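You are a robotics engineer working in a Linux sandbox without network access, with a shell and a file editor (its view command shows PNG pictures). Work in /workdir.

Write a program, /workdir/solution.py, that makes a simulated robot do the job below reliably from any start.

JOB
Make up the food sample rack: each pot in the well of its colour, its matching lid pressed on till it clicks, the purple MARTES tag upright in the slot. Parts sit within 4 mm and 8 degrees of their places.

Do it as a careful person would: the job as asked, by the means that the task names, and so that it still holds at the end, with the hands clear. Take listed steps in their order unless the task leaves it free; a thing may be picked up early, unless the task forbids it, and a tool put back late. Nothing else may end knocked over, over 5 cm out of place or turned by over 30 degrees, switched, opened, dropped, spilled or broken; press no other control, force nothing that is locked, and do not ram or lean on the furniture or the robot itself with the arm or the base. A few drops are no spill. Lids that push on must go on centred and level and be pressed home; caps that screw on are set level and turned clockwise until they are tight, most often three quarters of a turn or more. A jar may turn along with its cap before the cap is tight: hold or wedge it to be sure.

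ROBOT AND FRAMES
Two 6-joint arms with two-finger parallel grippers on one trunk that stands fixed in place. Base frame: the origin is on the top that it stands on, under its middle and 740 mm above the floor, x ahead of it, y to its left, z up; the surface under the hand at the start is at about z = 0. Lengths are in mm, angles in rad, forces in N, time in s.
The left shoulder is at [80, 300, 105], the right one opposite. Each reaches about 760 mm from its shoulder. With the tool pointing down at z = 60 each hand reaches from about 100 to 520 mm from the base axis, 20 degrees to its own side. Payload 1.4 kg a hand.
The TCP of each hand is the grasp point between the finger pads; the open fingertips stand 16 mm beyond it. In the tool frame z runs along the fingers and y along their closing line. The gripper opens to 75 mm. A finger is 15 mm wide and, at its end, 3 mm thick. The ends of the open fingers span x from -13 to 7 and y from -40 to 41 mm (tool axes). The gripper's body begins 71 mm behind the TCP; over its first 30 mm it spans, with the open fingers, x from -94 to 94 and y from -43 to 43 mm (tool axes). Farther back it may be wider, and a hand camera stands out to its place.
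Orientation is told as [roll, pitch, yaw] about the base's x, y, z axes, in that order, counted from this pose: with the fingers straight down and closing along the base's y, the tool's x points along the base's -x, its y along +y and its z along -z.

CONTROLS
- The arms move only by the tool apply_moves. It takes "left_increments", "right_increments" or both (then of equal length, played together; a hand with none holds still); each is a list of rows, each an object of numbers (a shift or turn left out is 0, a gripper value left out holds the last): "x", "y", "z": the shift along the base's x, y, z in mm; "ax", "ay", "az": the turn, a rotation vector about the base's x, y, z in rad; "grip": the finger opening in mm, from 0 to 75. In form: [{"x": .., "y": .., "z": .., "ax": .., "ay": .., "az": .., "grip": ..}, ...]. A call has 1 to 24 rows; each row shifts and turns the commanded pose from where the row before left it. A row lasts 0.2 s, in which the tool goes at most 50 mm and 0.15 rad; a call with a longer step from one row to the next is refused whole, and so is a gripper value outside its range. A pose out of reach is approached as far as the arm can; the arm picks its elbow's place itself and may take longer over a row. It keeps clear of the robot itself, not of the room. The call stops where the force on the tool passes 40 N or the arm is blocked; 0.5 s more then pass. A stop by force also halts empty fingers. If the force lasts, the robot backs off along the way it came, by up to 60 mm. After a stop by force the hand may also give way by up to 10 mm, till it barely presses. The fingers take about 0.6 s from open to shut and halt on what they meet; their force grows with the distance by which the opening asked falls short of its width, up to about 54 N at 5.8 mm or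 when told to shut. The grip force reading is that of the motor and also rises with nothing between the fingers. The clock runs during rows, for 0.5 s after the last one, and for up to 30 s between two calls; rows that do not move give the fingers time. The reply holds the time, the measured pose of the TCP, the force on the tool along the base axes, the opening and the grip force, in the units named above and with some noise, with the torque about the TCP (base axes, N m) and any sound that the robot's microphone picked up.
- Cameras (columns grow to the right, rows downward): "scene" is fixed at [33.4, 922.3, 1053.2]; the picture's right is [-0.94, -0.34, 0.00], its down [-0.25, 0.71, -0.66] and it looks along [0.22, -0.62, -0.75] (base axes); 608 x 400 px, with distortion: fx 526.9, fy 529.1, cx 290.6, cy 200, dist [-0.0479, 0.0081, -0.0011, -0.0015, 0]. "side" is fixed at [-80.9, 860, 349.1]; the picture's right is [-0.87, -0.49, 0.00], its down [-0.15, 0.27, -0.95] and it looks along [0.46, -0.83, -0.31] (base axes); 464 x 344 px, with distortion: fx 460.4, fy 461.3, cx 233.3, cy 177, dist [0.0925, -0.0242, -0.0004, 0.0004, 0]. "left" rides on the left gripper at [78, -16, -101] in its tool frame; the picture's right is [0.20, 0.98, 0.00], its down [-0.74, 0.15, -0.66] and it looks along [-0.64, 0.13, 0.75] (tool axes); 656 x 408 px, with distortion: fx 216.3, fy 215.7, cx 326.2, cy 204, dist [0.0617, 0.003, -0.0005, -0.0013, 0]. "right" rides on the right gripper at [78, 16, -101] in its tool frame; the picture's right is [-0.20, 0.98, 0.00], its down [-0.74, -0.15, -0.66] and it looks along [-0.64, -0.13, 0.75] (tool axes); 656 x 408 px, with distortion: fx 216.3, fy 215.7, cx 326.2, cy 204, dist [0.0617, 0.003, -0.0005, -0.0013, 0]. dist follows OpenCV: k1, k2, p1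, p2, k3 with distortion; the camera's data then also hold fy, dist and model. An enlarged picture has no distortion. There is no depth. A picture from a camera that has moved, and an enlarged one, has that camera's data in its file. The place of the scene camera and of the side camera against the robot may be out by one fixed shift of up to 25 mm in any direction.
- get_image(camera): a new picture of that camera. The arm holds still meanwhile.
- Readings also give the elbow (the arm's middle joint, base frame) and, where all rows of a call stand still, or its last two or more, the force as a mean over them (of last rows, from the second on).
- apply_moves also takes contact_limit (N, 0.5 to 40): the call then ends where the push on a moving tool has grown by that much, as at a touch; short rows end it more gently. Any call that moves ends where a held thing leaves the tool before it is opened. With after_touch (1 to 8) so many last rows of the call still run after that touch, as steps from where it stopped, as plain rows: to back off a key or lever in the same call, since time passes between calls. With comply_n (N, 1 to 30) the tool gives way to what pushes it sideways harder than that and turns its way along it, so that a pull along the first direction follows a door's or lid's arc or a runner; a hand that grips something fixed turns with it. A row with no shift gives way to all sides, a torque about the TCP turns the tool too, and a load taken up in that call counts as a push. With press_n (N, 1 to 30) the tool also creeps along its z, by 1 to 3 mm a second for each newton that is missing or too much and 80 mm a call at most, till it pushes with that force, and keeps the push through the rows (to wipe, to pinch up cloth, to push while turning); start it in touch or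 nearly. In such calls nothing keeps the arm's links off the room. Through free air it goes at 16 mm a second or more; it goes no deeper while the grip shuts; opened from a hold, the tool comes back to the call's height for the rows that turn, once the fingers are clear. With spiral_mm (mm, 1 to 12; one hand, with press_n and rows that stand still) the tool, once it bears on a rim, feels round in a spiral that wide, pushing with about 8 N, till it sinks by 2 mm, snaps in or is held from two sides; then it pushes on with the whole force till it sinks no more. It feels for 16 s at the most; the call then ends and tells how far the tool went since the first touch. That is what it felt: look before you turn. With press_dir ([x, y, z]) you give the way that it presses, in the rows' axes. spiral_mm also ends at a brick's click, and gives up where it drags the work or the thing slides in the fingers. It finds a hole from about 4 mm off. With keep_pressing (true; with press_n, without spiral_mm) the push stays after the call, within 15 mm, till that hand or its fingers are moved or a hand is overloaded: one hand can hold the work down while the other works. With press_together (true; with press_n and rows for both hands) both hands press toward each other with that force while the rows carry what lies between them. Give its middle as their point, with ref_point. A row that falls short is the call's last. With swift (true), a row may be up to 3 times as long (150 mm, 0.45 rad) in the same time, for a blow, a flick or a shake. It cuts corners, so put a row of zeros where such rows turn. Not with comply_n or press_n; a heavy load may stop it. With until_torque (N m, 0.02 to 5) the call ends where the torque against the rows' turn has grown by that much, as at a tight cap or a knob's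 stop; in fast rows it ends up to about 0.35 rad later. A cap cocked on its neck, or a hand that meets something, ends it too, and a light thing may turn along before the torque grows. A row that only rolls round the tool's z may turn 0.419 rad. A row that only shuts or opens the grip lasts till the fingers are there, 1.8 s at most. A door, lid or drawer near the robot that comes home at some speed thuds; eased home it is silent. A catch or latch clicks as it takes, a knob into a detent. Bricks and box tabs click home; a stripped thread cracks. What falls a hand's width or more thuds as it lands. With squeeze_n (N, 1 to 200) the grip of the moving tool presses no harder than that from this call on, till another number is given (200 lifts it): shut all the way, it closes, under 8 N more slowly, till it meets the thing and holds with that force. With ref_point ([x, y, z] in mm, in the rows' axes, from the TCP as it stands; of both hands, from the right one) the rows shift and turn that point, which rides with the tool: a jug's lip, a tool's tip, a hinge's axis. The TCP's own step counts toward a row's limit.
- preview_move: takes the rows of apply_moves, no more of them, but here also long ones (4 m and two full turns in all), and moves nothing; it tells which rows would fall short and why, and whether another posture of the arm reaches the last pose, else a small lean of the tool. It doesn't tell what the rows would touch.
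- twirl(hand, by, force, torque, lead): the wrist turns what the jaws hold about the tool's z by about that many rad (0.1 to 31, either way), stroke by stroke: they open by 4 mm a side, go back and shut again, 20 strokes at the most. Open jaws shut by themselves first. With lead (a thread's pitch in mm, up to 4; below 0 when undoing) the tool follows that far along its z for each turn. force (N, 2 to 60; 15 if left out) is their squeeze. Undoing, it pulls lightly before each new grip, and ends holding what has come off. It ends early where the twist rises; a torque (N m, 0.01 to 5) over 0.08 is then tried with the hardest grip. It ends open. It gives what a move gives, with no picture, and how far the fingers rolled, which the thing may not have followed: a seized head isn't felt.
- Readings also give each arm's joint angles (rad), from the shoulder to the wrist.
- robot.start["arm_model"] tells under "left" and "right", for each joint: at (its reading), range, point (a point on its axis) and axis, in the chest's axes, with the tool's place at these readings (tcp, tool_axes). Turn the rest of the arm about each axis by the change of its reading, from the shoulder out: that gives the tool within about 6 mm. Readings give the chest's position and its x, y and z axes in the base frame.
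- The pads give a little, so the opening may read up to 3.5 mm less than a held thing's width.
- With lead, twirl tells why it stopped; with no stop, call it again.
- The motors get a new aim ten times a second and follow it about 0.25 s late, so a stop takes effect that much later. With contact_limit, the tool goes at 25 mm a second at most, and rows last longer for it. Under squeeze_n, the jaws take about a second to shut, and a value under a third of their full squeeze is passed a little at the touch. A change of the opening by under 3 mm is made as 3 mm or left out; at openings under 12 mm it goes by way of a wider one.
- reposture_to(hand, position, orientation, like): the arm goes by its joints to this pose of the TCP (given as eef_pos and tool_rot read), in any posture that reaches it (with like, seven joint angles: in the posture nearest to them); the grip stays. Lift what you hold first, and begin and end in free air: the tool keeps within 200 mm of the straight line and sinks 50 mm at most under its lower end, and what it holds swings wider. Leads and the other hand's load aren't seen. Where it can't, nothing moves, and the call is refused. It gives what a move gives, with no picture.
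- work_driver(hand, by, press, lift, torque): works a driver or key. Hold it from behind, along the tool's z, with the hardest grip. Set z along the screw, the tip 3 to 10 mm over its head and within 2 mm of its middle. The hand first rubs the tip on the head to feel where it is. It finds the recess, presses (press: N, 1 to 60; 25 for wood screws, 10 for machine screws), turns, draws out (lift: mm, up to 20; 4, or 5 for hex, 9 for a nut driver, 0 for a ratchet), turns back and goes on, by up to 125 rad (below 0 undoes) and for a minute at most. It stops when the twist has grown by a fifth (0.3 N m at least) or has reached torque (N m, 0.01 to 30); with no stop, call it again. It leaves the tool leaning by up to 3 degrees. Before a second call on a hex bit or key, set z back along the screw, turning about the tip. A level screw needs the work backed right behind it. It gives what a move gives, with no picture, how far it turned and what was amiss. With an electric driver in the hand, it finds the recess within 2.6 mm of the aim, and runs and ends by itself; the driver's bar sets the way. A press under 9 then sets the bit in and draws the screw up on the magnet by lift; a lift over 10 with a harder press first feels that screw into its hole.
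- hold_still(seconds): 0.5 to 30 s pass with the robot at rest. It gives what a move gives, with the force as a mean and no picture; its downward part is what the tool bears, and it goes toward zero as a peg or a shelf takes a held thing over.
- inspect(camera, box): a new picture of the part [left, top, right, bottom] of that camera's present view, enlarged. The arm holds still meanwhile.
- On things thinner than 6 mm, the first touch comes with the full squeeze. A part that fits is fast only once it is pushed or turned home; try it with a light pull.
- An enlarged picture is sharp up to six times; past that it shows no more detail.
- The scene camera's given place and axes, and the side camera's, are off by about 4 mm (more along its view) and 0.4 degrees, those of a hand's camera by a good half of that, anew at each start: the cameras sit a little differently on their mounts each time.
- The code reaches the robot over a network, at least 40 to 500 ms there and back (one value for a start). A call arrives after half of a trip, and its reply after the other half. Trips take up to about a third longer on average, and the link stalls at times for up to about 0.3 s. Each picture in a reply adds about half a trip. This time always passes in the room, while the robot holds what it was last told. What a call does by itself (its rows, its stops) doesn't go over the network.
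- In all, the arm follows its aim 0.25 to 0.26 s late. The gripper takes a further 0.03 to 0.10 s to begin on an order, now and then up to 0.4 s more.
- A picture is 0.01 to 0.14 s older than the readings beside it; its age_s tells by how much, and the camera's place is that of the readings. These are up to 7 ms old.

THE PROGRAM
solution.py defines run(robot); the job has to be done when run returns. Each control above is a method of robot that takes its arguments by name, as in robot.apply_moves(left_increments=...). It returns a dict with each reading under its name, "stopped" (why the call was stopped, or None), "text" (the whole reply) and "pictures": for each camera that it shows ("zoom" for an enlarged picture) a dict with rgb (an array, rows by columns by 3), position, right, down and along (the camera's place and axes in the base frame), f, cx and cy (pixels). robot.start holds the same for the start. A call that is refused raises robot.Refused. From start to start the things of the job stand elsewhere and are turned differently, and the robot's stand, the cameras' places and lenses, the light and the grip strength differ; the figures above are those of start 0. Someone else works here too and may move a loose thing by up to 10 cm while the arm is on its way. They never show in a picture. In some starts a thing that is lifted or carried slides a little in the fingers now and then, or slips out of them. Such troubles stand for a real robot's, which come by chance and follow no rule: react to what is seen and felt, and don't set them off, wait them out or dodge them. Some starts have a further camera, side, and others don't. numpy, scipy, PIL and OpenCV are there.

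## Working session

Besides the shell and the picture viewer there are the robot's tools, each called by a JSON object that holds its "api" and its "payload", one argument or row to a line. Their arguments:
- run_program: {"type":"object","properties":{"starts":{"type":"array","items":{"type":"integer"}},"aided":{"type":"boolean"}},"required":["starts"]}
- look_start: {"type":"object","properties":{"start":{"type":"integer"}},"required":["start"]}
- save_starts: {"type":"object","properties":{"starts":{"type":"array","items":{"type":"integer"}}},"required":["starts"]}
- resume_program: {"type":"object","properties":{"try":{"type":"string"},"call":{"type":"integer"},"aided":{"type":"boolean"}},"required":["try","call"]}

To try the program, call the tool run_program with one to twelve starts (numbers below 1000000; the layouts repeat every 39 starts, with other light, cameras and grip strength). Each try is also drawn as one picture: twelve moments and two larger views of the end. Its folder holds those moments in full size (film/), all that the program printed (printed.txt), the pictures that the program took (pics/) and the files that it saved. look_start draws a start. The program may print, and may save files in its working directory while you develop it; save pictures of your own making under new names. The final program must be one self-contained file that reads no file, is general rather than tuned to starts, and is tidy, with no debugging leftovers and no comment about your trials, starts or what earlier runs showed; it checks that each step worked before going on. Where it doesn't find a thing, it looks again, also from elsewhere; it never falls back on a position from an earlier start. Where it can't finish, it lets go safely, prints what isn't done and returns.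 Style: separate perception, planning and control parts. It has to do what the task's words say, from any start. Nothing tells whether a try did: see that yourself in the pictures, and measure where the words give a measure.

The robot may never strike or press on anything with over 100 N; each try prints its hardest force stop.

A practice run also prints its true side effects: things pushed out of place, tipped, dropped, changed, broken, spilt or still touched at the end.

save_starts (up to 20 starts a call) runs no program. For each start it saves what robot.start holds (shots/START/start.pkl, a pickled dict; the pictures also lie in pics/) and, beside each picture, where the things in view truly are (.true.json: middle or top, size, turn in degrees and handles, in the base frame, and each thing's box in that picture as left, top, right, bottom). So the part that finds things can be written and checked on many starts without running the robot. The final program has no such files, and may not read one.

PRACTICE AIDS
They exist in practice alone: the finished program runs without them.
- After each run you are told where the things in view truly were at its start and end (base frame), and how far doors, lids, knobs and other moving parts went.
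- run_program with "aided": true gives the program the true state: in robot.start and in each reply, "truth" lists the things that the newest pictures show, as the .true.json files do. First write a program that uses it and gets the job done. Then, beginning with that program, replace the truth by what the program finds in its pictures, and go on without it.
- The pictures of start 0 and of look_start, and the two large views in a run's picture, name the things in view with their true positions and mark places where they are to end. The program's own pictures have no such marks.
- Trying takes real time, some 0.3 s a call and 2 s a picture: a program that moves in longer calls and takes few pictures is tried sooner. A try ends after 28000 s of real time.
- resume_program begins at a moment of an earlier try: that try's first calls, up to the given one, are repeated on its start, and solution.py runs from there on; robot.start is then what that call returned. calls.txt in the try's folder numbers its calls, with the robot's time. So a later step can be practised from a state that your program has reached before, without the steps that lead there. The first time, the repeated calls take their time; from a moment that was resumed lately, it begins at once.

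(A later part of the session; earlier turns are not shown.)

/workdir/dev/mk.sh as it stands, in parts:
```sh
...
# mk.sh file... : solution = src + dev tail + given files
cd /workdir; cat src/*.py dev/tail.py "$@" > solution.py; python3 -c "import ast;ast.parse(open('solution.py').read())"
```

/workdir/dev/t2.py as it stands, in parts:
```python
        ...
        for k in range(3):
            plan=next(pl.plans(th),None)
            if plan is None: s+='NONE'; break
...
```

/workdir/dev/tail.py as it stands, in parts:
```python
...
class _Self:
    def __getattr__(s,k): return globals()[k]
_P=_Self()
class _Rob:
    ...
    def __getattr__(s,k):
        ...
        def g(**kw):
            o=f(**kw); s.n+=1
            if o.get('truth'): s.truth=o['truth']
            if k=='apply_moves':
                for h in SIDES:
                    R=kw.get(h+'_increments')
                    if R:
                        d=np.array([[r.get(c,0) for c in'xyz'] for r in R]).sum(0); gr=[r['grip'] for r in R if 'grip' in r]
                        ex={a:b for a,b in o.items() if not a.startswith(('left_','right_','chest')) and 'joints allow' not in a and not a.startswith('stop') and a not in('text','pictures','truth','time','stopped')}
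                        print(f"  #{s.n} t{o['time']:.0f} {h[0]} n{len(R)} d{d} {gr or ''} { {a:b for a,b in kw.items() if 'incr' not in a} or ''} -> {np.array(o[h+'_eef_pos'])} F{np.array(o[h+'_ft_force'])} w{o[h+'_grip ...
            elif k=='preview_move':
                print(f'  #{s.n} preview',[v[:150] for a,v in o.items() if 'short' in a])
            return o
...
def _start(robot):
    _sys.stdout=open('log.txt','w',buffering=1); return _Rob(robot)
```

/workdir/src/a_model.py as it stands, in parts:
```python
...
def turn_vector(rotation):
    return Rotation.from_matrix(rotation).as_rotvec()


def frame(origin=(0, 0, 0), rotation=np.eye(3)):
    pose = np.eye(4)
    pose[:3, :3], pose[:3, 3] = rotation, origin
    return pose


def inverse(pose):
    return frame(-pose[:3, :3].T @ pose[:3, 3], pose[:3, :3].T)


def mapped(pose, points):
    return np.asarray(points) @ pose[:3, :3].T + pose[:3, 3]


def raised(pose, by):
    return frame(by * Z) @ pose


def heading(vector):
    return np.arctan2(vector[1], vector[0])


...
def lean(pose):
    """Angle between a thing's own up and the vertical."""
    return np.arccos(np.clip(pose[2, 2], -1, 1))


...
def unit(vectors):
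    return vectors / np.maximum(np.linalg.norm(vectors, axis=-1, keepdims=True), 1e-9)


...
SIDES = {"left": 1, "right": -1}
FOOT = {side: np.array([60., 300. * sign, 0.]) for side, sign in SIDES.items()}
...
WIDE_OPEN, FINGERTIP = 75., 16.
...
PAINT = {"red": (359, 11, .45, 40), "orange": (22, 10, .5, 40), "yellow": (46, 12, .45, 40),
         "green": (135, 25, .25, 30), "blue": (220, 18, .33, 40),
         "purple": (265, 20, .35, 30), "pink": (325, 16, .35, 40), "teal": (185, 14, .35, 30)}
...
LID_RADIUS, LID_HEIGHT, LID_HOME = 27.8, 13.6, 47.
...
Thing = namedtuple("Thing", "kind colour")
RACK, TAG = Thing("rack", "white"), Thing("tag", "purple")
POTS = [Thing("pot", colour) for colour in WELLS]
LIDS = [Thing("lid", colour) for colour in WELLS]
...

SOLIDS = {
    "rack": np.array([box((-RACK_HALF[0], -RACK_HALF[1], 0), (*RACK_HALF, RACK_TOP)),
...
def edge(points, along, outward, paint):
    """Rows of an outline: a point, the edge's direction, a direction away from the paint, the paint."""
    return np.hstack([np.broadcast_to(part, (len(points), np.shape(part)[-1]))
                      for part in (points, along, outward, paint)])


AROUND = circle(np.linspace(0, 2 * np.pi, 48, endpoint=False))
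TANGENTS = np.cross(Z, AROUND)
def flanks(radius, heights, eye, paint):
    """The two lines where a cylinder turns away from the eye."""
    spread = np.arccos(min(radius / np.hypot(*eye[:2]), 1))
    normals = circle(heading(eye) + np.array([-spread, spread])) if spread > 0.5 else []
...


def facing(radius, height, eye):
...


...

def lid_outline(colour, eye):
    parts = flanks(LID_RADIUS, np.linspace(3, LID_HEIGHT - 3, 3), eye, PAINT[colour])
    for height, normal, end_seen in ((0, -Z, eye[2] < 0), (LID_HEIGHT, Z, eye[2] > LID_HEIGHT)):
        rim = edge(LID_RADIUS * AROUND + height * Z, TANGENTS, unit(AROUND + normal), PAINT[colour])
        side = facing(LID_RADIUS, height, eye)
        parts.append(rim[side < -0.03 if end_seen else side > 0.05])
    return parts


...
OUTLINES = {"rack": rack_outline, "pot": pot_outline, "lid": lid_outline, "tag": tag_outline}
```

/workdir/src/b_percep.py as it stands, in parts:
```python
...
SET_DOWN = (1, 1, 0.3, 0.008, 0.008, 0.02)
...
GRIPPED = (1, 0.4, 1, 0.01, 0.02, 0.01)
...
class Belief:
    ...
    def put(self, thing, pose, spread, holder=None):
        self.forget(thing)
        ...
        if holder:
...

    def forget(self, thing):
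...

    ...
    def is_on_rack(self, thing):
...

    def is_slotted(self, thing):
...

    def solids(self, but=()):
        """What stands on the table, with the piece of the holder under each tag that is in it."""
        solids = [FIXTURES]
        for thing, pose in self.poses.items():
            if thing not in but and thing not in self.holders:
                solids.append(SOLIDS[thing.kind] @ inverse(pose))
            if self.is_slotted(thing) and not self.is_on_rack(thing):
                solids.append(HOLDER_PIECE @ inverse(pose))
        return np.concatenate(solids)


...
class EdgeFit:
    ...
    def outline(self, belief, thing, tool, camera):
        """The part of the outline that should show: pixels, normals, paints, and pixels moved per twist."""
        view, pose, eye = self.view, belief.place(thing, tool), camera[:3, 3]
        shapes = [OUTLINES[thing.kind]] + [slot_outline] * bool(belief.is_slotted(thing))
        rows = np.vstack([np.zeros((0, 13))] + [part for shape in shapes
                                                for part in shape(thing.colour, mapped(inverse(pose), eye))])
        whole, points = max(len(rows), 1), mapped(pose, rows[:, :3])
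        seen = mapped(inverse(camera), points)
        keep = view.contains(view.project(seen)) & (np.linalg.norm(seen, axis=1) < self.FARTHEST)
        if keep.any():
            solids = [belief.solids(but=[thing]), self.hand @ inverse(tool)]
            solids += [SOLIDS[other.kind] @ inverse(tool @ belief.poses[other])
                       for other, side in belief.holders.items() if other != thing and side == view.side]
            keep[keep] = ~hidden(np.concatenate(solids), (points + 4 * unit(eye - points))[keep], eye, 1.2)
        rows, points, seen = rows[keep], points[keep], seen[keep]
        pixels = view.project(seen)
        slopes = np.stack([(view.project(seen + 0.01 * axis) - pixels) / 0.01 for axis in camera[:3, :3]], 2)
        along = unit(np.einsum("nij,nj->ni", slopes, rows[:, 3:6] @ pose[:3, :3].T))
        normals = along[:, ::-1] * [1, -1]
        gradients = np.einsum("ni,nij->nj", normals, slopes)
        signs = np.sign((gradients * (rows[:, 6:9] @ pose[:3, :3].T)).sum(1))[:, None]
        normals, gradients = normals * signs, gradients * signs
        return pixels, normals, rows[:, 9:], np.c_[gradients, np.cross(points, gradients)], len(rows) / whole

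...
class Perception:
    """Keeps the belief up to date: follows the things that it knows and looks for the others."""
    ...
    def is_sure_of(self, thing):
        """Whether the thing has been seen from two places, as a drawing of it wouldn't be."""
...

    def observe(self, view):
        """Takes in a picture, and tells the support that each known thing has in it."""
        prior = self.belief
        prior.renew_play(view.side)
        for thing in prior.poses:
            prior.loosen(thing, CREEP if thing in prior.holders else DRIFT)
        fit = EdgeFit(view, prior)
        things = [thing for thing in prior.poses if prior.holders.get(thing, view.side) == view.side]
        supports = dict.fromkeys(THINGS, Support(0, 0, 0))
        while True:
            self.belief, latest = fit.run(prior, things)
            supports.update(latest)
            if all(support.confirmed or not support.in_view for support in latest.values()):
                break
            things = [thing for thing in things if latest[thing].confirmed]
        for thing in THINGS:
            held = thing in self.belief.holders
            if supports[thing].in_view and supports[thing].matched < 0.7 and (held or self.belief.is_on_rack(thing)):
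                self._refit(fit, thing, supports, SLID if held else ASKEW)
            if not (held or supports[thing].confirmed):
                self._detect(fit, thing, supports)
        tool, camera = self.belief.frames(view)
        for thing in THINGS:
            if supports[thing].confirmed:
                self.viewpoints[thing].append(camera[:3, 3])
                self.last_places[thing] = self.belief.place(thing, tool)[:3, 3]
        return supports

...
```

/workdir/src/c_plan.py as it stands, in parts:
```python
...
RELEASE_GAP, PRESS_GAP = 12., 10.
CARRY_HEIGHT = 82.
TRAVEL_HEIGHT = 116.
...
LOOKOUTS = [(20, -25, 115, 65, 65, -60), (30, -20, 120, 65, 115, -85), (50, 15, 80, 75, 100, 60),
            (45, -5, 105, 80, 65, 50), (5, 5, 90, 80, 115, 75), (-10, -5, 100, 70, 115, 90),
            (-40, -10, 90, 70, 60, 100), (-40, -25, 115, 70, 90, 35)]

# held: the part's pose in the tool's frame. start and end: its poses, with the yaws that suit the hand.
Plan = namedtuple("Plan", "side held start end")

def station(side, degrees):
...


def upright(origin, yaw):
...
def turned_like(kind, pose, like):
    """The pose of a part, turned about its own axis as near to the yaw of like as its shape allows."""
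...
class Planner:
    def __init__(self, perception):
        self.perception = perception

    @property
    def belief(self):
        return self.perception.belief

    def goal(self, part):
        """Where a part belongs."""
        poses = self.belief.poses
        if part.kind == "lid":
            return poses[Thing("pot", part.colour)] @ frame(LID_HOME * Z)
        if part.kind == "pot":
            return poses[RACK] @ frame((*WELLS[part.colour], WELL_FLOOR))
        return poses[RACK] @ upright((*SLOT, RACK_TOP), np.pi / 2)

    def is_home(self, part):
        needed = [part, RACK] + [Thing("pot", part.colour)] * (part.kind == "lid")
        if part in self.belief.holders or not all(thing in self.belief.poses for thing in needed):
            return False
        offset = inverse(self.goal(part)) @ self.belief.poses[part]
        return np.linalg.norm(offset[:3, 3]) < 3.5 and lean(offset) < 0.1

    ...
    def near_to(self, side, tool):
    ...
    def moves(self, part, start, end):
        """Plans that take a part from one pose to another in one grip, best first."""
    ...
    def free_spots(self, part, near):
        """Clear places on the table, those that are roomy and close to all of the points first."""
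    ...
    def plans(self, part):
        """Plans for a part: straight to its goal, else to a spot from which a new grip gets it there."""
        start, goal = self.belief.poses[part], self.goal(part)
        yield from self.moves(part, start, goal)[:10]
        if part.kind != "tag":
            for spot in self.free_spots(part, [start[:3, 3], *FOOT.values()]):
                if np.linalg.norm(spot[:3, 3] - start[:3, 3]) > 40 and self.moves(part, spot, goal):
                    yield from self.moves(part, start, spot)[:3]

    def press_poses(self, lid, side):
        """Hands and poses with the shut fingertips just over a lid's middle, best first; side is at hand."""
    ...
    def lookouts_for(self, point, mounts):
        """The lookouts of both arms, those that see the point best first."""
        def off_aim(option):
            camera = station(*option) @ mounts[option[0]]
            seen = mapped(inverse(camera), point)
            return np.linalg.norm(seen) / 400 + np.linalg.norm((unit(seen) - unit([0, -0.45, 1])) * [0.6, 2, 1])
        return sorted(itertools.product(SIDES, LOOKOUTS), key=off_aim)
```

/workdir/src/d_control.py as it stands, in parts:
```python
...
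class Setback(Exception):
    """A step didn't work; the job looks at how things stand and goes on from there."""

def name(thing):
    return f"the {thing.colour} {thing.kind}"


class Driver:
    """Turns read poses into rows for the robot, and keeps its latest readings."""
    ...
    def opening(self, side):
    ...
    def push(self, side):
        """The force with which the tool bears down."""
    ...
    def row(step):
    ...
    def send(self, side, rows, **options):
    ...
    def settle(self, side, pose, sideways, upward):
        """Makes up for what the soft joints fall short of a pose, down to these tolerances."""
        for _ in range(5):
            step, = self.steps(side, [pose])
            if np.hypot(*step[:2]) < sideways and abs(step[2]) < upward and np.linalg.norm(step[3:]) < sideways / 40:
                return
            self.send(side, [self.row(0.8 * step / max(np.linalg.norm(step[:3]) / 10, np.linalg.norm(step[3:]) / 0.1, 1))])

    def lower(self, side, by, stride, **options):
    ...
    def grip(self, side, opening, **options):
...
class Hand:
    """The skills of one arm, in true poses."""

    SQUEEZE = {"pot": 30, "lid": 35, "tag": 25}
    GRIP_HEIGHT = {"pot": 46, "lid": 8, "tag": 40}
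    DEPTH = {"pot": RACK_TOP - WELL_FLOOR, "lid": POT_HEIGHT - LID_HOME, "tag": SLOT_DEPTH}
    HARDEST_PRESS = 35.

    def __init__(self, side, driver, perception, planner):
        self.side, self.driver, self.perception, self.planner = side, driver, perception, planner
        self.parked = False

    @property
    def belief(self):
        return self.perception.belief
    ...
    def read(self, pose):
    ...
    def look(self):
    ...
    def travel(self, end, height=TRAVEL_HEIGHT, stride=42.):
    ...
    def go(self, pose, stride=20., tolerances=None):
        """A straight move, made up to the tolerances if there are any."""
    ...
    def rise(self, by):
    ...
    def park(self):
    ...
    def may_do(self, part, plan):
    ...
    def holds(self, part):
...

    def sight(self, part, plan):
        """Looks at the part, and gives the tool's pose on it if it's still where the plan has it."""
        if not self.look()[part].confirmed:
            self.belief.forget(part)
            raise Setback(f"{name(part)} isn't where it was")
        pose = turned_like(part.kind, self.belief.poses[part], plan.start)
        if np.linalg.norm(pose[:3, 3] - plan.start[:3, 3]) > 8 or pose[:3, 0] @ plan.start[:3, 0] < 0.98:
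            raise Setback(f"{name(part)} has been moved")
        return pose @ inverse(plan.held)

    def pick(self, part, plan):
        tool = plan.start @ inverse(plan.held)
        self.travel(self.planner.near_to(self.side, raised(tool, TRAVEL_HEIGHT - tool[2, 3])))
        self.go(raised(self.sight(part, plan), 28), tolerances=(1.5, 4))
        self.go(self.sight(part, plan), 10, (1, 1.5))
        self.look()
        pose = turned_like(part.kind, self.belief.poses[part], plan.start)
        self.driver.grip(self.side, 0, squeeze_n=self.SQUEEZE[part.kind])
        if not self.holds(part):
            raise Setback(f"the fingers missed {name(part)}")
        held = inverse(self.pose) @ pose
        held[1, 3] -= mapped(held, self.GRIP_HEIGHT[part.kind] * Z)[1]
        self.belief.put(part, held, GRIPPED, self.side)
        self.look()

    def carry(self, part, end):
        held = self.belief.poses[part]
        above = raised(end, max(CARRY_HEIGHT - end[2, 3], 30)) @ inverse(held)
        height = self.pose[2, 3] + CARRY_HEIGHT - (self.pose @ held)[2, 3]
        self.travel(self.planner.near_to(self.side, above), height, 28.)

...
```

View /workdir/dev/m1.png

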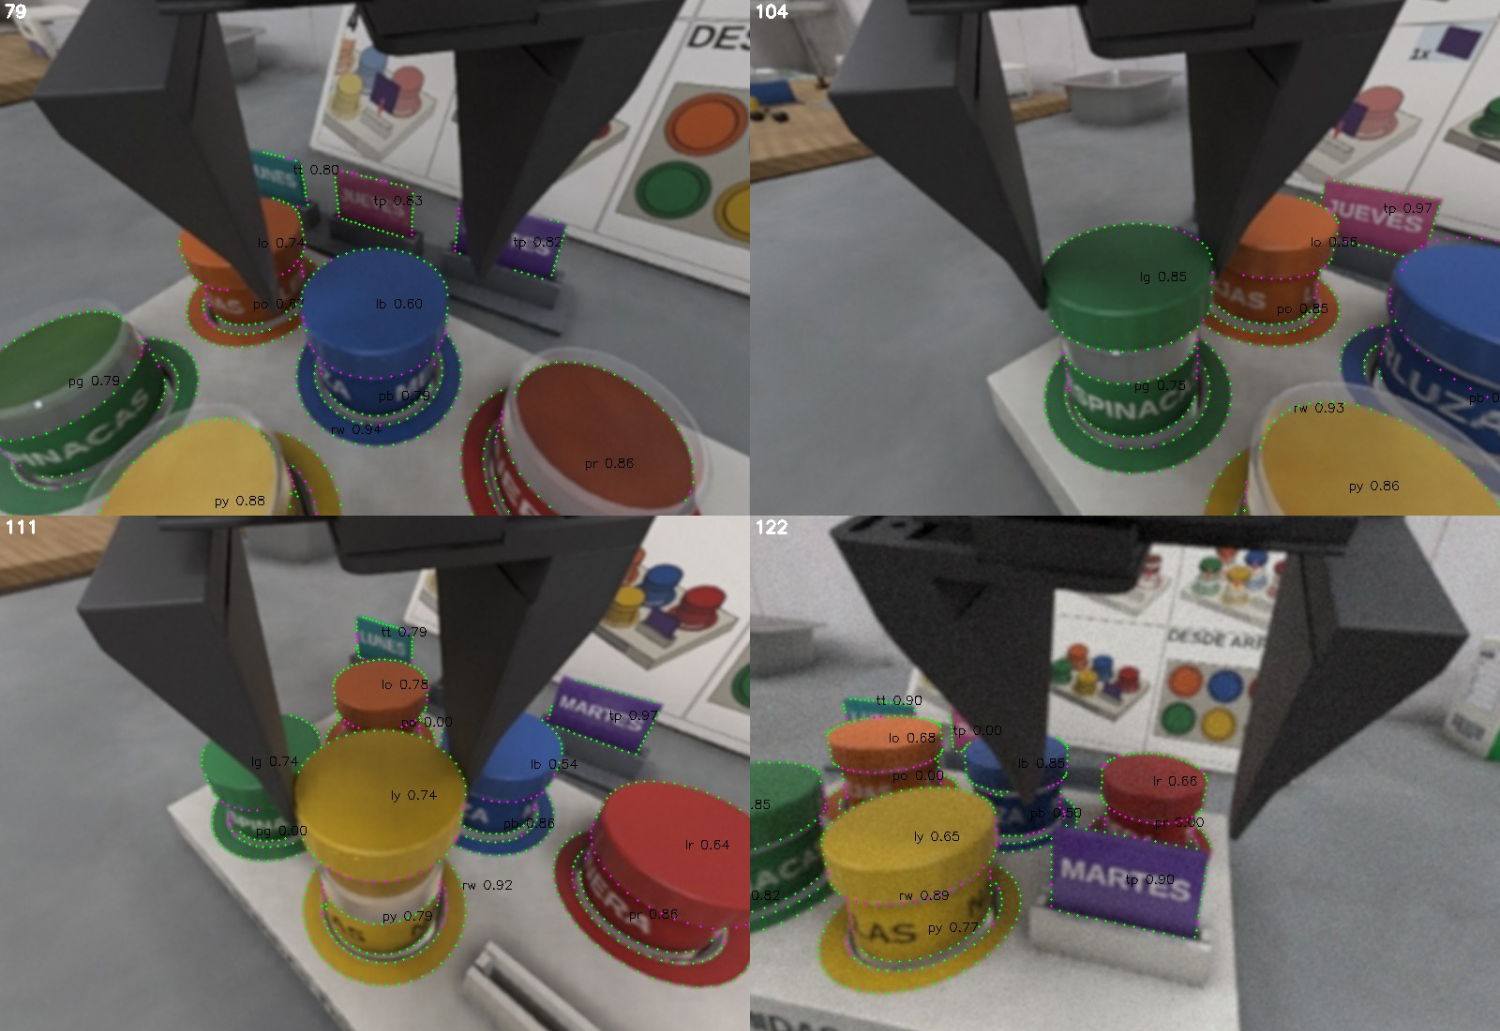

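```bash
cd /workdir && cat > dev/sub.py <<'E'
def sub(f,a,b):
    f='/workdir/'+f; s=open(f).read(); assert s.count(a)==1,(f,a,s.count(a)); open(f,'w').write(s.replace(a,b))
E
cd dev && python3 - <<'E'
from sub import sub
sub('src/a_model.py','''def lid_outline(colour, eye):
    parts = flanks(LID_RADIUS, np.linspace(3, LID_HEIGHT - 3, 3), eye, PAINT[colour])
    for height, normal, end_seen in ((0, -Z, eye[2] < 0), (LID_HEIGHT, Z, eye[2] > LID_HEIGHT)):
        rim = edge(LID_RADIUS * AROUND + height * Z, TANGENTS, unit(AROUND + normal), PAINT[colour])
        side = facing(LID_RADIUS, height, eye)
        parts.append(rim[side < -0.03 if end_seen else side > 0.05])
    return parts
''','''def lid_rim(colour, eye, height, normal):
    rim = edge(LID_RADIUS * AROUND + height * Z, TANGENTS, unit(AROUND + normal), PAINT[colour])
    side = facing(LID_RADIUS, height, eye)
    return rim[side < -0.03 if (eye - height * Z) @ normal > 0 else side > 0.05]


def lid_outline(colour, eye):
    sides = flanks(LID_RADIUS, np.linspace(3, LID_HEIGHT - 3, 3), eye, PAINT[colour])
    return sides + [lid_rim(colour, eye, LID_HEIGHT, Z)]


def skirt_outline(colour, eye):
    """A lid's lower rim, which doesn't show against the label of its pot."""
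    return [lid_rim(colour, eye, 0, -Z)]
''')
sub('src/b_percep.py','''    def solids(self, but=()):''','''    def outline(self, thing, eye):
        shapes = [OUTLINES[thing.kind]]
        if self.is_slotted(thing):
            shapes.append(slot_outline)
        if thing.kind == "lid" and not self.is_on_rack(thing):
            shapes.append(skirt_outline)
        return np.vstack([np.zeros((0, 13))] + [part for shape in shapes for part in shape(thing.colour, eye)])

    def solids(self, but=()):''')
sub('src/b_percep.py','''        shapes = [OUTLINES[thing.kind]] + [slot_outline] * bool(belief.is_slotted(thing))
        rows = np.vstack([np.zeros((0, 13))] + [part for shape in shapes
                                                for part in shape(thing.colour, mapped(inverse(pose), eye))])
''','''        rows = belief.outline(thing, mapped(inverse(pose), eye))
''')
sub('src/c_plan.py','''# held: the part's pose in the tool's frame. start and end: its poses, with the yaws that suit the hand.
Plan = namedtuple("Plan", "side held start end")''','''# held: the part's pose in the tool's frame. start and end: its poses, with the yaws that suit the hand.
Plan = namedtuple("Plan", "side held start end")''')
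sub('src/c_plan.py','''        """Plans for a part: straight to its goal, else to a spot from which a new grip gets it there."""
        start, goal = self.belief.poses[part], self.goal(part)
        yield from self.moves(part, start, goal)[:10]
        if part.kind != "tag":
            for spot in self.free_spots(part, [start[:3, 3], *FOOT.values()]):
                if np.linalg.norm(spot[:3, 3] - start[:3, 3]) > 40 and self.moves(part, spot, goal):
                    yield from self.moves(part, start, spot)[:3]
''','''        """Plans that take a part straight to its goal; then plans with a spot from which a new grip gets it there."""
        start, goal = self.belief.poses[part], self.goal(part)
        yield from ((plan, None) for plan in self.moves(part, start, goal)[:10])
        if part.kind != "tag":
            for spot in self.free_spots(part, [start[:3, 3], *FOOT.values()]):
                if np.linalg.norm(spot[:3, 3] - start[:3, 3]) > 40 and self.moves(part, spot, goal):
                    yield from ((plan, spot) for plan in self.moves(part, start, spot)[:3])
''')
sub('src/c_plan.py','''        """The lookouts of both arms, those that see the point best first."""
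        def off_aim(option):
            camera = station(*option) @ mounts[option[0]]
            seen = mapped(inverse(camera), point)
            return np.linalg.norm(seen) / 400 + np.linalg.norm((unit(seen) - unit([0, -0.45, 1])) * [0.6, 2, 1])
        return sorted(itertools.product(SIDES, LOOKOUTS), key=off_aim)
''','''        """The lookouts of both arms and more between them, those that see the point best first."""
        def off_aim(option):
            camera = station(*option) @ mounts[option[0]]
            seen = mapped(inverse(camera), point)
            return np.linalg.norm(seen) / 400 + np.linalg.norm((unit(seen) - unit([0, -0.45, 1])) * [0.6, 2, 1])
        between = [(base - 12, *others, 0) for base, *others, _ in LOOKOUTS]
        return sorted(itertools.product(SIDES, LOOKOUTS + between), key=off_aim)
''')
s=open('/workdir/src/d_control.py').read()
i=s.index('    def carry(self, part, end):')
s=s[:i]+'''    def target(self, part, spot):
        return self.planner.goal(part) if spot is None else spot

    def over(self, part, spot, ending, height):
        """The tool's pose that holds the part this high over its target, as the two are now believed to be."""
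        return raised(turned_like(part.kind, self.target(part, spot), ending), height) @ inverse(self.belief.poses[part])

    def carry(self, part, spot):
        """Carries the held part over its goal, or over a spot; tells how it is to be turned there."""
        for _ in range(4):
            held, target = self.belief.poses[part], self.target(part, spot)
            endings = self.planner.endings(self.side, part, target, held)
            if not endings:
                raise Setback(f"{name(part)} can't be set down the way it is held")
            ending = endings[0][1]
            planned = self.over(part, spot, ending, max(CARRY_HEIGHT - target[2, 3], 30))
            height = self.pose[2, 3] + CARRY_HEIGHT - (self.pose @ held)[2, 3]
            self.travel(self.planner.near_to(self.side, planned), height, 28.)
            self.watch(part)
            if is_near(self.over(part, spot, ending, max(CARRY_HEIGHT - target[2, 3], 30)), planned, 10, 0.12):
                return ending
        raise Setback(f"{name(part)} keeps shifting")

    def align(self, part, aim):
        for _ in range(4):
            self.go(aim(), tolerances=(0.6, 2.5))
            self.watch(part)
            if np.linalg.norm(aim()[:2, 3] - self.pose[:2, 3]) < 0.8:
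                return

    def seat(self, tool):
        """Lowers the tool to its pose and tells whether it got there; lifts it again if the part rests too high."""
        depth = self.pose[2, 3] - tool[2, 3] + 3
        self.driver.lower(self.side, depth, 4)
        for _ in range(2):
            if self.pose[2, 3] - tool[2, 3] > 1.5 and self.driver.push(self.side) < 8:
                self.driver.lower(self.side, 4, 4)
                depth += 4
        seated = self.pose[2, 3] - tool[2, 3] < 3.5
        self.driver.lower(self.side, -2 if seated else -depth, 10)
        return seated

    def deliver(self, part, spot=None):
        """Puts the held part in its goal, or on a spot."""
        ending = self.carry(part, spot)
        hover = self.DEPTH[part.kind] + 5 if spot is None or part.kind == "tag" else 8
        for _ in range(3):
            self.align(part, lambda: self.over(part, spot, ending, hover))
            if self.seat(self.over(part, spot, ending, 0)):
                break
        else:
            raise Setback(f"{name(part)} doesn't go in")
        pose = self.pose @ self.belief.poses[part]
        self.belief.put(part, upright((*pose[:2, 3], self.target(part, spot)[2, 3]), heading(pose[:3, 0])), SET_DOWN)
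        self.let_go()

    def let_go(self):
        self.driver.grip(self.side, min(self.driver.opening(self.side) + 1 + RELEASE_GAP, WIDE_OPEN))
        self.rise(34)
        self.driver.grip(self.side, WIDE_OPEN)

    def press(self, lid, tool):
        """Presses on the lid with the shut fingertips, ever harder till it clicks; tells whether it did."""
        place = self.belief.poses[lid]
        self.driver.grip(self.side, 0, squeeze_n=10)
        self.travel(tool)
        if self.look()[lid].doubted or not is_near(self.belief.poses[lid], place, 5, np.inf):
            raise Setback(f"{name(lid)} isn't where it was")
        self.go(frame(self.belief.poses[lid][:3, 3] - place[:3, 3]) @ tool, tolerances=(1.5, 5))
        clicks, depth = self.driver.clicks, 0
        while self.driver.clicks == clicks and self.driver.push(self.side) < self.HARDEST_PRESS and depth < 100:
            self.driver.lower(self.side, 7, 4)
            depth += 7
        self.driver.lower(self.side, -depth - 15, 15)
        self.driver.grip(self.side, WIDE_OPEN)
        return self.driver.clicks > clicks
'''
open('/workdir/src/d_control.py','w').write(s)
sub('src/d_control.py','HARDEST_PRESS = 35.','HARDEST_PRESS = 30.')
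sub('src/d_control.py','''    def sight(self, part, plan):
        """Looks at the part, and gives the tool's pose on it if it's still where the plan has it."""
        if not self.look()[part].confirmed:
            self.belief.forget(part)
            raise Setback(f"{name(part)} isn't where it was")
        pose = turned_like(part.kind, self.belief.poses[part], plan.start)
        if np.linalg.norm(pose[:3, 3] - plan.start[:3, 3]) > 8 or pose[:3, 0] @ plan.start[:3, 0] < 0.98:
''','''    def watch(self, part):
        """Looks at the held part and at what lies under it."""
        self.look()
        if not self.holds(part):
            raise Setback(f"{name(part)} has slipped")

    def sight(self, part, plan):
        """Looks at the part, and gives the tool's pose on it if it's still where the plan has it."""
        if not self.look()[part].confirmed:
            raise Setback(f"{name(part)} isn't where it was")
        pose = turned_like(part.kind, self.belief.poses[part], plan.start)
        if not is_near(pose, plan.start, 8, 0.2):
''')
sub('src/d_control.py','''        self.belief.put(part, held, GRIPPED, self.side)
        self.look()''','''        self.belief.put(part, held, GRIPPED, self.side)
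        self.watch(part)''')
sub('src/d_control.py','''            self.send(side, [self.row(0.8 * step / max(np.linalg.norm(step[:3]) / 10, np.linalg.norm(step[3:]) / 0.1, 1))])''','''            excess = max(np.linalg.norm(step[:3]) / 10, np.linalg.norm(step[3:]) / 0.1, 1)
            self.send(side, [self.row(0.8 * step / excess)])''')
sub('src/a_model.py','''def heading(vector):''','''def is_near(pose, other, distance, angle):
    change = inverse(other) @ pose
    return np.linalg.norm(change[:3, 3]) < distance and np.linalg.norm(turn_vector(change[:3, :3])) < angle


def heading(vector):''')
sub('src/b_percep.py','''    @property
    def convincing(self):''','''    @property
    def doubted(self):
        return self.in_view and not self.confirmed

    @property
    def convincing(self):''')
sub('src/b_percep.py','if all(support.confirmed or not support.in_view for support in latest.values()):','if not any(support.doubted for support in latest.values()):')
E
cd /workdir && cat > src/e_job.py <<'E'


# ======================================================================================================
# The job
# ======================================================================================================

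class Job:
    PARTS = [*POTS, *LIDS, TAG]
    ROUNDS, ATTEMPTS = 3, 6
    TABLE_MIDDLE = np.array([340., 0., 0.])

    def __init__(self, robot):
        self.robot, self.driver, self.perception = robot, Driver(robot), Perception()
        self.planner = Planner(self.perception)
        self.hands = {side: Hand(side, self.driver, self.perception, self.planner) for side in SIDES}
        self.busy = None
        self.clicked, self.unchecked = set(), set()

    @property
    def belief(self):
        return self.perception.belief

    def hand(self, side):
        """The hand of this side, once the other one is out of its way."""
        for self.busy in self.hands.values():
            if self.busy.side != side:
                self.busy.park()
        self.busy = self.hands[side]
        return self.busy

    def look_from(self, side, lookout):
        hand = self.hand(side)
        hand.travel(station(side, lookout))
        return hand.look()

    def survey(self):
        for side, lookout in itertools.product(SIDES, LOOKOUTS):
            self.look_from(side, lookout)

    def locate(self, thing):
        """Looks for a thing from one place after another, till it has been seen for certain."""
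        doubts = 0
        place = self.perception.last_places.get(thing, self.TABLE_MIDDLE)
        for side, lookout in self.planner.lookouts_for(place, self.driver.mounts):
            support = self.look_from(side, lookout)[thing]
            if support.confirmed and self.perception.is_sure_of(thing):
                self.unchecked.discard(thing)
                return
            doubts += support.doubted
            if support.doubted and doubts > 2:
                self.belief.forget(thing)
        raise Impasse(f"{name(thing)} can't be found")

    def know(self, thing):
        if thing in self.unchecked or not self.perception.is_sure_of(thing):
            self.locate(thing)

    def move(self, part):
        for plan, spot in self.planner.plans(part):
            if self.hand(plan.side).may_do(part, plan):
                break
        else:
            raise Impasse(f"there is no way to bring {name(part)} to its place")
        self.busy.pick(part, plan)
        self.busy.deliver(part, spot)
        if not self.busy.look()[part].confirmed:
            self.unchecked.add(part)

    def fasten(self, lid):
        for side, tool in self.planner.press_poses(lid, self.busy.side)[:1]:
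            if self.hand(side).press(lid, tool):
                self.clicked.add(lid)
                return
        raise Setback(f"{name(lid)} doesn't click")

    def is_done(self, part):
        return (part not in self.unchecked and self.planner.is_home(part)
                and (part.kind != "lid" or part in self.clicked))

    def advance(self, part):
        """Takes the next step that the part needs."""
        self.know(RACK)
        if part.kind == "lid" and not self.is_done(pot_of(part)):
            raise Impasse(f"{name(pot_of(part))} isn't in its well")
        self.know(part)
        if not self.planner.is_home(part):
            self.move(part)
        elif not self.is_done(part):
            self.fasten(part)

    def recover(self, part):
        """Frees the hand after a setback."""
        hand = self.busy
        if part in self.belief.holders and hand.holds(part):
            try:
                hand.set_aside(part)
            except Setback as setback:
                print(f"Setback: {setback}.")
        if part in self.belief.holders:
            self.perception.lose(part, hand.pose)
        if hand.pose[2, 3] < TRAVEL_HEIGHT - 10:
            hand.let_go()
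        self.driver.grip(hand.side, WIDE_OPEN)
        if not hand.look()[part].confirmed:
            self.unchecked.add(part)

    def complete(self, part):
        for _ in range(self.ATTEMPTS):
            try:
                while not self.is_done(part):
                    self.advance(part)
                return
            except Setback as setback:
                print(f"Setback: {setback}.")
                self.recover(part)

    def run(self):
        self.survey()
        for _ in range(self.ROUNDS):
            for part in self.PARTS:
                try:
                    self.complete(part)
                except Impasse as impasse:
                    print(f"Left for now: {impasse}.")
            if all(map(self.is_done, self.PARTS)):
                break
        for self.busy in self.hands.values():
            self.busy.park()
        undone = [name(part) for part in self.PARTS if not self.is_done(part)]
        print("Not done: " + ", ".join(undone) + "." if undone else "The rack is made up.")


def run(robot):
    Job(robot).run()
E
cd dev && python3 - <<'E'
from sub import sub
sub('src/d_control.py','''def name(thing):''','''class Impasse(Exception):
    """A part can't be dealt with as things stand."""


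def name(thing):''')
sub('src/a_model.py','''SOLIDS = {''','''
def pot_of(lid):
    return Thing("pot", lid.colour)


SOLIDS = {''')
sub('src/c_plan.py','poses[Thing("pot", part.colour)] @','poses[pot_of(part)] @')
sub('src/c_plan.py','[Thing("pot", part.colour)] * (part.kind == "lid")','[pot_of(part)] * (part.kind == "lid")')
sub('src/b_percep.py','''    def observe(self, view):''','''    def lose(self, part, tool):
        """Notes that a part has left the tool, and is somewhere under it."""
        self.last_places[part] = self.belief.place(part, tool)[:3, 3] * [1, 1, 0]
        self.viewpoints[part] = []
        self.belief.forget(part)

    def observe(self, view):''')
sub('src/d_control.py','''    def let_go(self):''','''    def set_aside(self, part):
        """Puts the held part down for a new grip: a tag where it came from, others on a clear spot nearby."""
        held = self.belief.poses[part]
        spots = [self.source] if part.kind == "tag" else self.planner.free_spots(part, [self.pose[:3, 3]])
        for spot in spots:
            if self.planner.endings(self.side, part, spot, held):
                return self.deliver(part, spot)
        raise Setback(f"there is no place for {name(part)}")

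    def let_go(self):''')
sub('src/d_control.py','''        self.parked = False

    @property
    def belief''','''        self.parked, self.source = False, None

    @property
    def belief''')
sub('src/d_control.py','''        pose = turned_like(part.kind, self.belief.poses[part], plan.start)
        self.driver.grip(self.side, 0, squeeze_n''','''        self.source = turned_like(part.kind, self.belief.poses[part], plan.start)
        self.driver.grip(self.side, 0, squeeze_n''')
sub('src/d_control.py','held = inverse(self.pose) @ pose\n','held = inverse(self.pose) @ self.source\n')
sub('dev/t2.py','plan=next(pl.plans(th),None)','plan=next(pl.plans(th),[None])[0]')
# dev tail: log truth changes
sub('dev/tail.py',"            if o.get('truth'): s.truth=o['truth']\n","            if o.get('truth'): s.note(o['truth'])\n")
sub('dev/tail.py',"    def __getattr__(s,k):\n        f=getattr","""    def note(s,T):
        s.truth=T; old=s.__dict__.setdefault('seen',[])
        for t in T:
            key=(t['name'],tuple(t['centre']),t['tilt'])
            if not any(k[0]==key[0] and np.abs(np.subtract(k[1],key[1])).max()<1.5 and abs(k[2]-key[2])<2 for k in old):
                old.append(key)
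                if s.n>40: print('    TRUTH',t['name'],t['centre'],'yaw',t['yaw'],'tilt',t['tilt'])
    def __getattr__(s,k):
        f=getattr""")
s=open('/workdir/dev/tail.py').read()
s+='''_adv=Job.advance
def _advance(self,part):
    print('=====',name(part)); _adv(self,part)
    if part in self.belief.poses: print('rel goal',(inverse(self.planner.goal(part))@self.belief.poses[part])[:3,3],round(np.degrees(lean(self.belief.poses[part])),1))
Job.advance=_advance
def run(robot):
    import traceback
    try: Job(_start(robot)).run()
    except Exception: traceback.print_exc(file=_sys.stdout); raise
'''
open('/workdir/dev/tail.py','w').write(s)
E
cd /workdir && dev/mk.sh && python3 -m pyflakes solution.py 2>&1 | head
```

```text
python3.13: No module named pyflakes
```

{"api": "run_program", "payload": {
  "starts": [2,3,5,6,7,8],
  "aided": true
}}

```text
start 2: the program ran to its end; ended at 1267 s after 827 calls; force stops 0; side effects: none; picture: runs/013_start2/film.png
truly, at the start (base frame, mm): sample rack middle [348.0, 95.0, 22.0], turned -90.0 degrees; lentil sample middle [348.0, 321.0, 29.0], turned 105.0 degrees; fish sample middle [346.0, 461.0, 29.0], turned -141.0 degrees; meat sample middle [223.0, 334.0, 29.0], turned 157.0 degrees; spinach sample middle [470.0, 342.0, 29.0], turned 121.0 degrees; custard sample middle [485.0, 232.0, 29.0], turned -176.0 degrees; tuesday tag middle [502.0, -141.0, 32.0], turned -87.0 degrees; sample lid middle [192.0, 117.0, 7.0], turned -176.0 degrees; sample lid middle [335.0, -313.0, 7.0], turned 21.0 degrees; sample lid middle [564.0, -244.0, 7.0], turned 14.0 degrees; sample lid middle [397.0, -212.0, 7.0], turned 110.0 degrees; sample lid middle [193.0, -102.0, 7.0], turned 26.0 degrees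; thursday tag middle [498.0, -56.0, 32.0], turned -87.0 degrees; tag holder middle [498.0, -56.0, 12.0], turned -87.0 degrees; monday tag middle [494.0, 29.0, 32.0], turned -87.0 degrees; leaflet middle [701.0, 149.0, 133.0], turned -94.0 degrees
truly, at the end (base frame, mm): sample rack middle [351.0, 96.0, 22.0], turned -90.0 degrees; lentil sample middle [391.0, 176.0, 37.0], turned 80.0 degrees; fish sample middle [392.0, 98.0, 37.0], turned 158.0 degrees; meat sample middle [392.0, 18.0, 37.0], turned 90.0 degrees; spinach sample middle [310.0, 176.0, 37.0], turned 89.0 degrees; custard sample middle [310.0, 97.0, 37.0], turned 154.0 degrees; tuesday tag middle [311.0, 16.0, 52.0], turned -90.0 degrees; sample lid middle [391.0, 176.0, 62.0], turned -142.0 degrees; sample lid middle [392.0, 98.0, 62.0], turned 87.0 degrees; sample lid middle [392.0, 18.0, 63.0], turned 39.0 degrees; sample lid middle [310.0, 176.0, 63.0], turned 159.0 degrees; sample lid middle [310.0, 97.0, 62.0], turned 59.0 degrees

start 3: the program ran to its end; ended at 466 s after 389 calls; force stops 0; side effects: none; picture: runs/013_start3/film.png
truly, at the start (base frame, mm): sample rack middle [355.0, 50.0, 22.0], turned -91.0 degrees; lentil sample middle [285.0, 339.0, 29.0], turned -173.0 degrees; fish sample middle [197.0, 101.0, 29.0], turned -107.0 degrees; meat sample middle [202.0, 226.0, 29.0], turned 7.0 degrees; spinach sample middle [469.0, 418.0, 29.0], turned -49.0 degrees; custard sample middle [428.0, 322.0, 29.0], turned 56.0 degrees; tuesday tag middle [493.0, -38.0, 32.0], turned -89.0 degrees; sample lid middle [204.0, -104.0, 7.0], turned 173.0 degrees; sample lid middle [258.0, -255.0, 7.0], turned -16.0 degrees; sample lid middle [352.0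, -397.0, 7.0], turned -179.0 degrees; sample lid middle [482.0, -136.0, 7.0], turned -160.0 degrees; sample lid middle [333.0, -151.0, 7.0], turned 9.0 degrees; monday tag middle [490.0, 132.0, 32.0], turned -89.0 degrees; thursday tag middle [492.0, 47.0, 32.0], turned -89.0 degrees; tag holder middle [492.0, 47.0, 12.0], turned -89.0 degrees; leaflet middle [720.0, 115.0, 133.0], turned -90.0 degrees
truly, at the end (base frame, mm): sample rack middle [355.0, 50.0, 22.0], turned -91.0 degrees; lentil sample middle [397.0, 129.0, 37.0], turned 143.0 degrees; fish sample middle [396.0, 50.0, 37.0], turned -90.0 degrees; meat sample middle [394.0, -30.0, 37.0], turned -41.0 degrees; spinach sample middle [317.0, 129.0, 37.0], turned -93.0 degrees; custard sample middle [316.0, 51.0, 37.0], turned 8.0 degrees; tuesday tag middle [314.0, -30.0, 52.0], turned -91.0 degrees; sample lid middle [397.0, 129.0, 62.0], turned -143.0 degrees; sample lid middle [396.0, 50.0, 62.0], turned 32.0 degrees; sample lid middle [394.0, -30.0, 62.0], turned -121.0 degrees; sample lid middle [317.0, 129.0, 63.0], turned -137.0 degrees; sample lid middle [316.0, 51.0, 62.0], turned 19.0 degrees

start 5: the program ran to its end; ended at 1282 s after 925 calls; force stops 0; side effects: none; picture: runs/013_start5/film.png
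truly, at the start (base frame, mm): sample rack middle [232.0, -30.0, 22.0], turned 5.0 degrees; lentil sample middle [311.0, 248.0, 29.0], turned -76.0 degrees; fish sample middle [387.0, 325.0, 29.0], turned -173.0 degrees; meat sample middle [222.0, 289.0, 29.0], turned 114.0 degrees; spinach sample middle [180.0, 182.0, 29.0], turned -65.0 degrees; custard sample middle [285.0, 111.0, 29.0], turned 74.0 degrees; tuesday tag middle [440.0, -49.0, 32.0], turned -94.0 degrees; sample lid middle [278.0, -236.0, 7.0], turned -21.0 degrees; sample lid middle [467.0, -377.0, 7.0], turned -88.0 degrees; sample lid middle [246.0, -372.0, 7.0], turned 155.0 degrees; sample lid middle [447.0, -188.0, 7.0], turned 164.0 degrees; sample lid middle [347.0, -420.0, 7.0], turned -77.0 degrees; monday tag middle [450.0, 121.0, 32.0], turned -94.0 degrees; thursday tag middle [445.0, 36.0, 32.0], turned -94.0 degrees; tag holder middle [445.0, 36.0, 12.0], turned -94.0 degrees; leaflet middle [650.0, -130.0, 133.0], turned -95.0 degrees
truly, at the end (base frame, mm): sample rack middle [233.0, -29.0, 22.0], turned 5.0 degrees; lentil sample middle [149.0, 4.0, 37.0], turned -136.0 degrees; fish sample middle [229.0, 12.0, 37.0], turned 125.0 degrees; meat sample middle [309.0, 18.0, 37.0], turned 56.0 degrees; spinach sample middle [157.0, -75.0, 37.0], turned -96.0 degrees; custard sample middle [237.0, -68.0, 37.0], turned 67.0 degrees; tuesday tag middle [316.0, -63.0, 52.0], turned 5.0 degrees; sample lid middle [149.0, 4.0, 62.0], turned 22.0 degrees; sample lid middle [229.0, 12.0, 62.0], turned -32.0 degrees; sample lid middle [309.0, 18.0, 62.0], turned -134.0 degrees; sample lid middle [157.0, -75.0, 63.0], turned -147.0 degrees; sample lid middle [237.0, -68.0, 63.0],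 turned 13.0 degrees

start 6: the program ran to its end; ended at 580 s after 410 calls; force stops 0; side effects: none; picture: runs/013_start6/film.png
truly, at the start (base frame, mm): sample rack middle [199.0, -6.0, 22.0], turned 61.0 degrees; lentil sample middle [343.0, 234.0, 29.0], turned -179.0 degrees; fish sample middle [244.0, 305.0, 29.0], turned 3.0 degrees; meat sample middle [385.0, -131.0, 29.0], turned -126.0 degrees; spinach sample middle [390.0, 36.0, 29.0], turned -30.0 degrees; custard sample middle [494.0, 104.0, 29.0], turned -101.0 degrees; tuesday tag middle [498.0, -222.0, 32.0], turned -105.0 degrees; sample lid middle [231.0, -274.0, 7.0], turned 67.0 degrees; sample lid middle [470.0, -405.0, 7.0], turned 167.0 degrees; sample lid middle [209.0, -426.0, 7.0], turned 72.0 degrees; sample lid middle [480.0, -321.0, 7.0], turned 164.0 degrees; sample lid middle [360.0, -331.0, 7.0], turned -34.0 degrees; thursday tag middle [520.0, -140.0, 32.0], turned -105.0 degrees; tag holder middle [520.0, -140.0, 12.0], turned -105.0 degrees; monday tag middle [543.0, -58.0, 32.0], turned -105.0 degrees; steel pan middle [730.0, 480.0, 33.0], turned -87.0 degrees
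truly, at the end (base frame, mm): sample rack middle [199.0, -5.0, 22.0], turned 61.0 degrees; lentil sample middle [126.0, -56.0, 37.0], turned 114.0 degrees; fish sample middle [166.0, 14.0, 37.0], turned -83.0 degrees; meat sample middle [204.0, 85.0, 37.0], turned -83.0 degrees; spinach sample middle [196.0, -94.0, 37.0], turned -63.0 degrees; custard sample middle [235.0, -25.0, 37.0], turned -153.0 degrees; tuesday tag middle [273.0, 44.0, 52.0], turned -119.0 degrees; sample lid middle [126.0, -56.0, 62.0], turned 150.0 degrees; sample lid middle [166.0, 14.0, 62.0], turned -106.0 degrees; sample lid middle [204.0, 85.0, 62.0], turned -176.0 degrees; sample lid middle [196.0, -94.0, 62.0], turned -135.0 degrees; sample lid middle [235.0, -25.0, 62.0], turned 31.0 degrees

start 7: the program ran to its end; ended at 432 s after 359 calls; force stops 0; side effects: none; picture: runs/013_start7/film.png
truly, at the start (base frame, mm): sample rack middle [281.0, -55.0, 22.0], turned 147.0 degrees; lentil sample middle [454.0, 294.0, 29.0], turned 104.0 degrees; fish sample middle [258.0, 178.0, 29.0], turned 57.0 degrees; meat sample middle [402.0, 203.0, 29.0], turned 44.0 degrees; spinach sample middle [600.0, 209.0, 29.0], turned 23.0 degrees; custard sample middle [504.0, 158.0, 29.0], turned -68.0 degrees; tuesday tag middle [517.0, -126.0, 32.0], turned -90.0 degrees; sample lid middle [166.0, -279.0, 7.0], turned 159.0 degrees; sample lid middle [263.0, -291.0, 7.0], turned -84.0 degrees; sample lid middle [472.0, -251.0, 7.0], turned 54.0 degrees; sample lid middle [411.0, -357.0, 7.0], turned 165.0 degrees; sample lid middle [298.0, -402.0, 7.0], turned -61.0 degrees; monday tag middle [518.0, 44.0, 32.0], turned -90.0 degrees; thursday tag middle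 [518.0, -41.0, 32.0], turned -90.0 degrees; tag holder middle [518.0, -41.0, 12.0], turned -90.0 degrees; leaflet middle [683.0, -126.0, 133.0], turned -83.0 degrees
truly, at the end (base frame, mm): sample rack middle [281.0, -55.0, 22.0], turned 147.0 degrees; lentil sample middle [327.0, -131.0, 37.0], turned 45.0 degrees; fish sample middle [259.0, -88.0, 37.0], turned 26.0 degrees; meat sample middle [193.0, -44.0, 37.0], turned -10.0 degrees; spinach sample middle [370.0, -65.0, 37.0], turned -2.0 degrees; custard sample middle [303.0, -21.0, 37.0], turned -88.0 degrees; tuesday tag middle [236.0, 22.0, 52.0], turned -33.0 degrees; sample lid middle [327.0, -131.0, 62.0], turned -119.0 degrees; sample lid middle [259.0, -88.0, 62.0], turned -38.0 degrees; sample lid middle [193.0, -44.0, 62.0], turned 96.0 degrees; sample lid middle [370.0, -65.0, 63.0], turned -148.0 degrees; sample lid middle [303.0, -21.0, 62.0], turned 14.0 degrees

start 8: the program ran to its end; ended at 1214 s after 765 calls; force stops 0; side effects: none; picture: runs/013_start8/film.png
truly, at the start (base frame, mm): sample rack middle [277.0, -34.0, 22.0], turned -179.0 degrees; lentil sample middle [239.0, 445.0, 29.0], turned -78.0 degrees; fish sample middle [249.0, 329.0, 29.0], turned 74.0 degrees; meat sample middle [464.0, 300.0, 29.0], turned 30.0 degrees; spinach sample middle [410.0, 502.0, 29.0], turned -176.0 degrees; custard sample middle [267.0, 114.0, 29.0], turned 145.0 degrees; tuesday tag middle [501.0, -3.0, 32.0], turned -81.0 degrees; sample lid middle [356.0, 151.0, 7.0], turned 125.0 degrees; sample lid middle [508.0, -268.0, 7.0], turned 147.0 degrees; sample lid middle [347.0, -313.0, 7.0], turned -135.0 degrees; sample lid middle [465.0, -123.0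, 7.0], turned -34.0 degrees; sample lid middle [303.0, -192.0, 7.0], turned 123.0 degrees; monday tag middle [474.0, 165.0, 32.0], turned -81.0 degrees; thursday tag middle [487.0, 81.0, 32.0], turned -81.0 degrees; tag holder middle [487.0, 81.0, 12.0], turned -81.0 degrees; leaflet middle [657.0, 50.0, 133.0], turned -87.0 degrees
truly, at the end (base frame, mm): sample rack middle [279.0, -34.0, 22.0], turned -179.0 degrees; lentil sample middle [360.0, -72.0, 37.0], turned -167.0 degrees; fish sample middle [280.0, -73.0, 37.0], turned 22.0 degrees; meat sample middle [200.0, -75.0, 37.0], turned -53.0 degrees; spinach sample middle [359.0, 8.0, 37.0], turned 94.0 degrees; custard sample middle [279.0, 5.0, 37.0], turned 137.0 degrees; tuesday tag middle [198.0, 4.0, 52.0], turned 1.0 degrees; sample lid middle [360.0, -72.0, 63.0], turned 101.0 degrees; sample lid middle [280.0, -73.0, 62.0], turned -170.0 degrees; sample lid middle [200.0, -75.0, 62.0], turned -75.0 degrees; sample lid middle [359.0, 8.0, 62.0], turned -12.0 degrees; sample lid middle [279.0, 5.0, 62.0], turned 154.0 degrees
```

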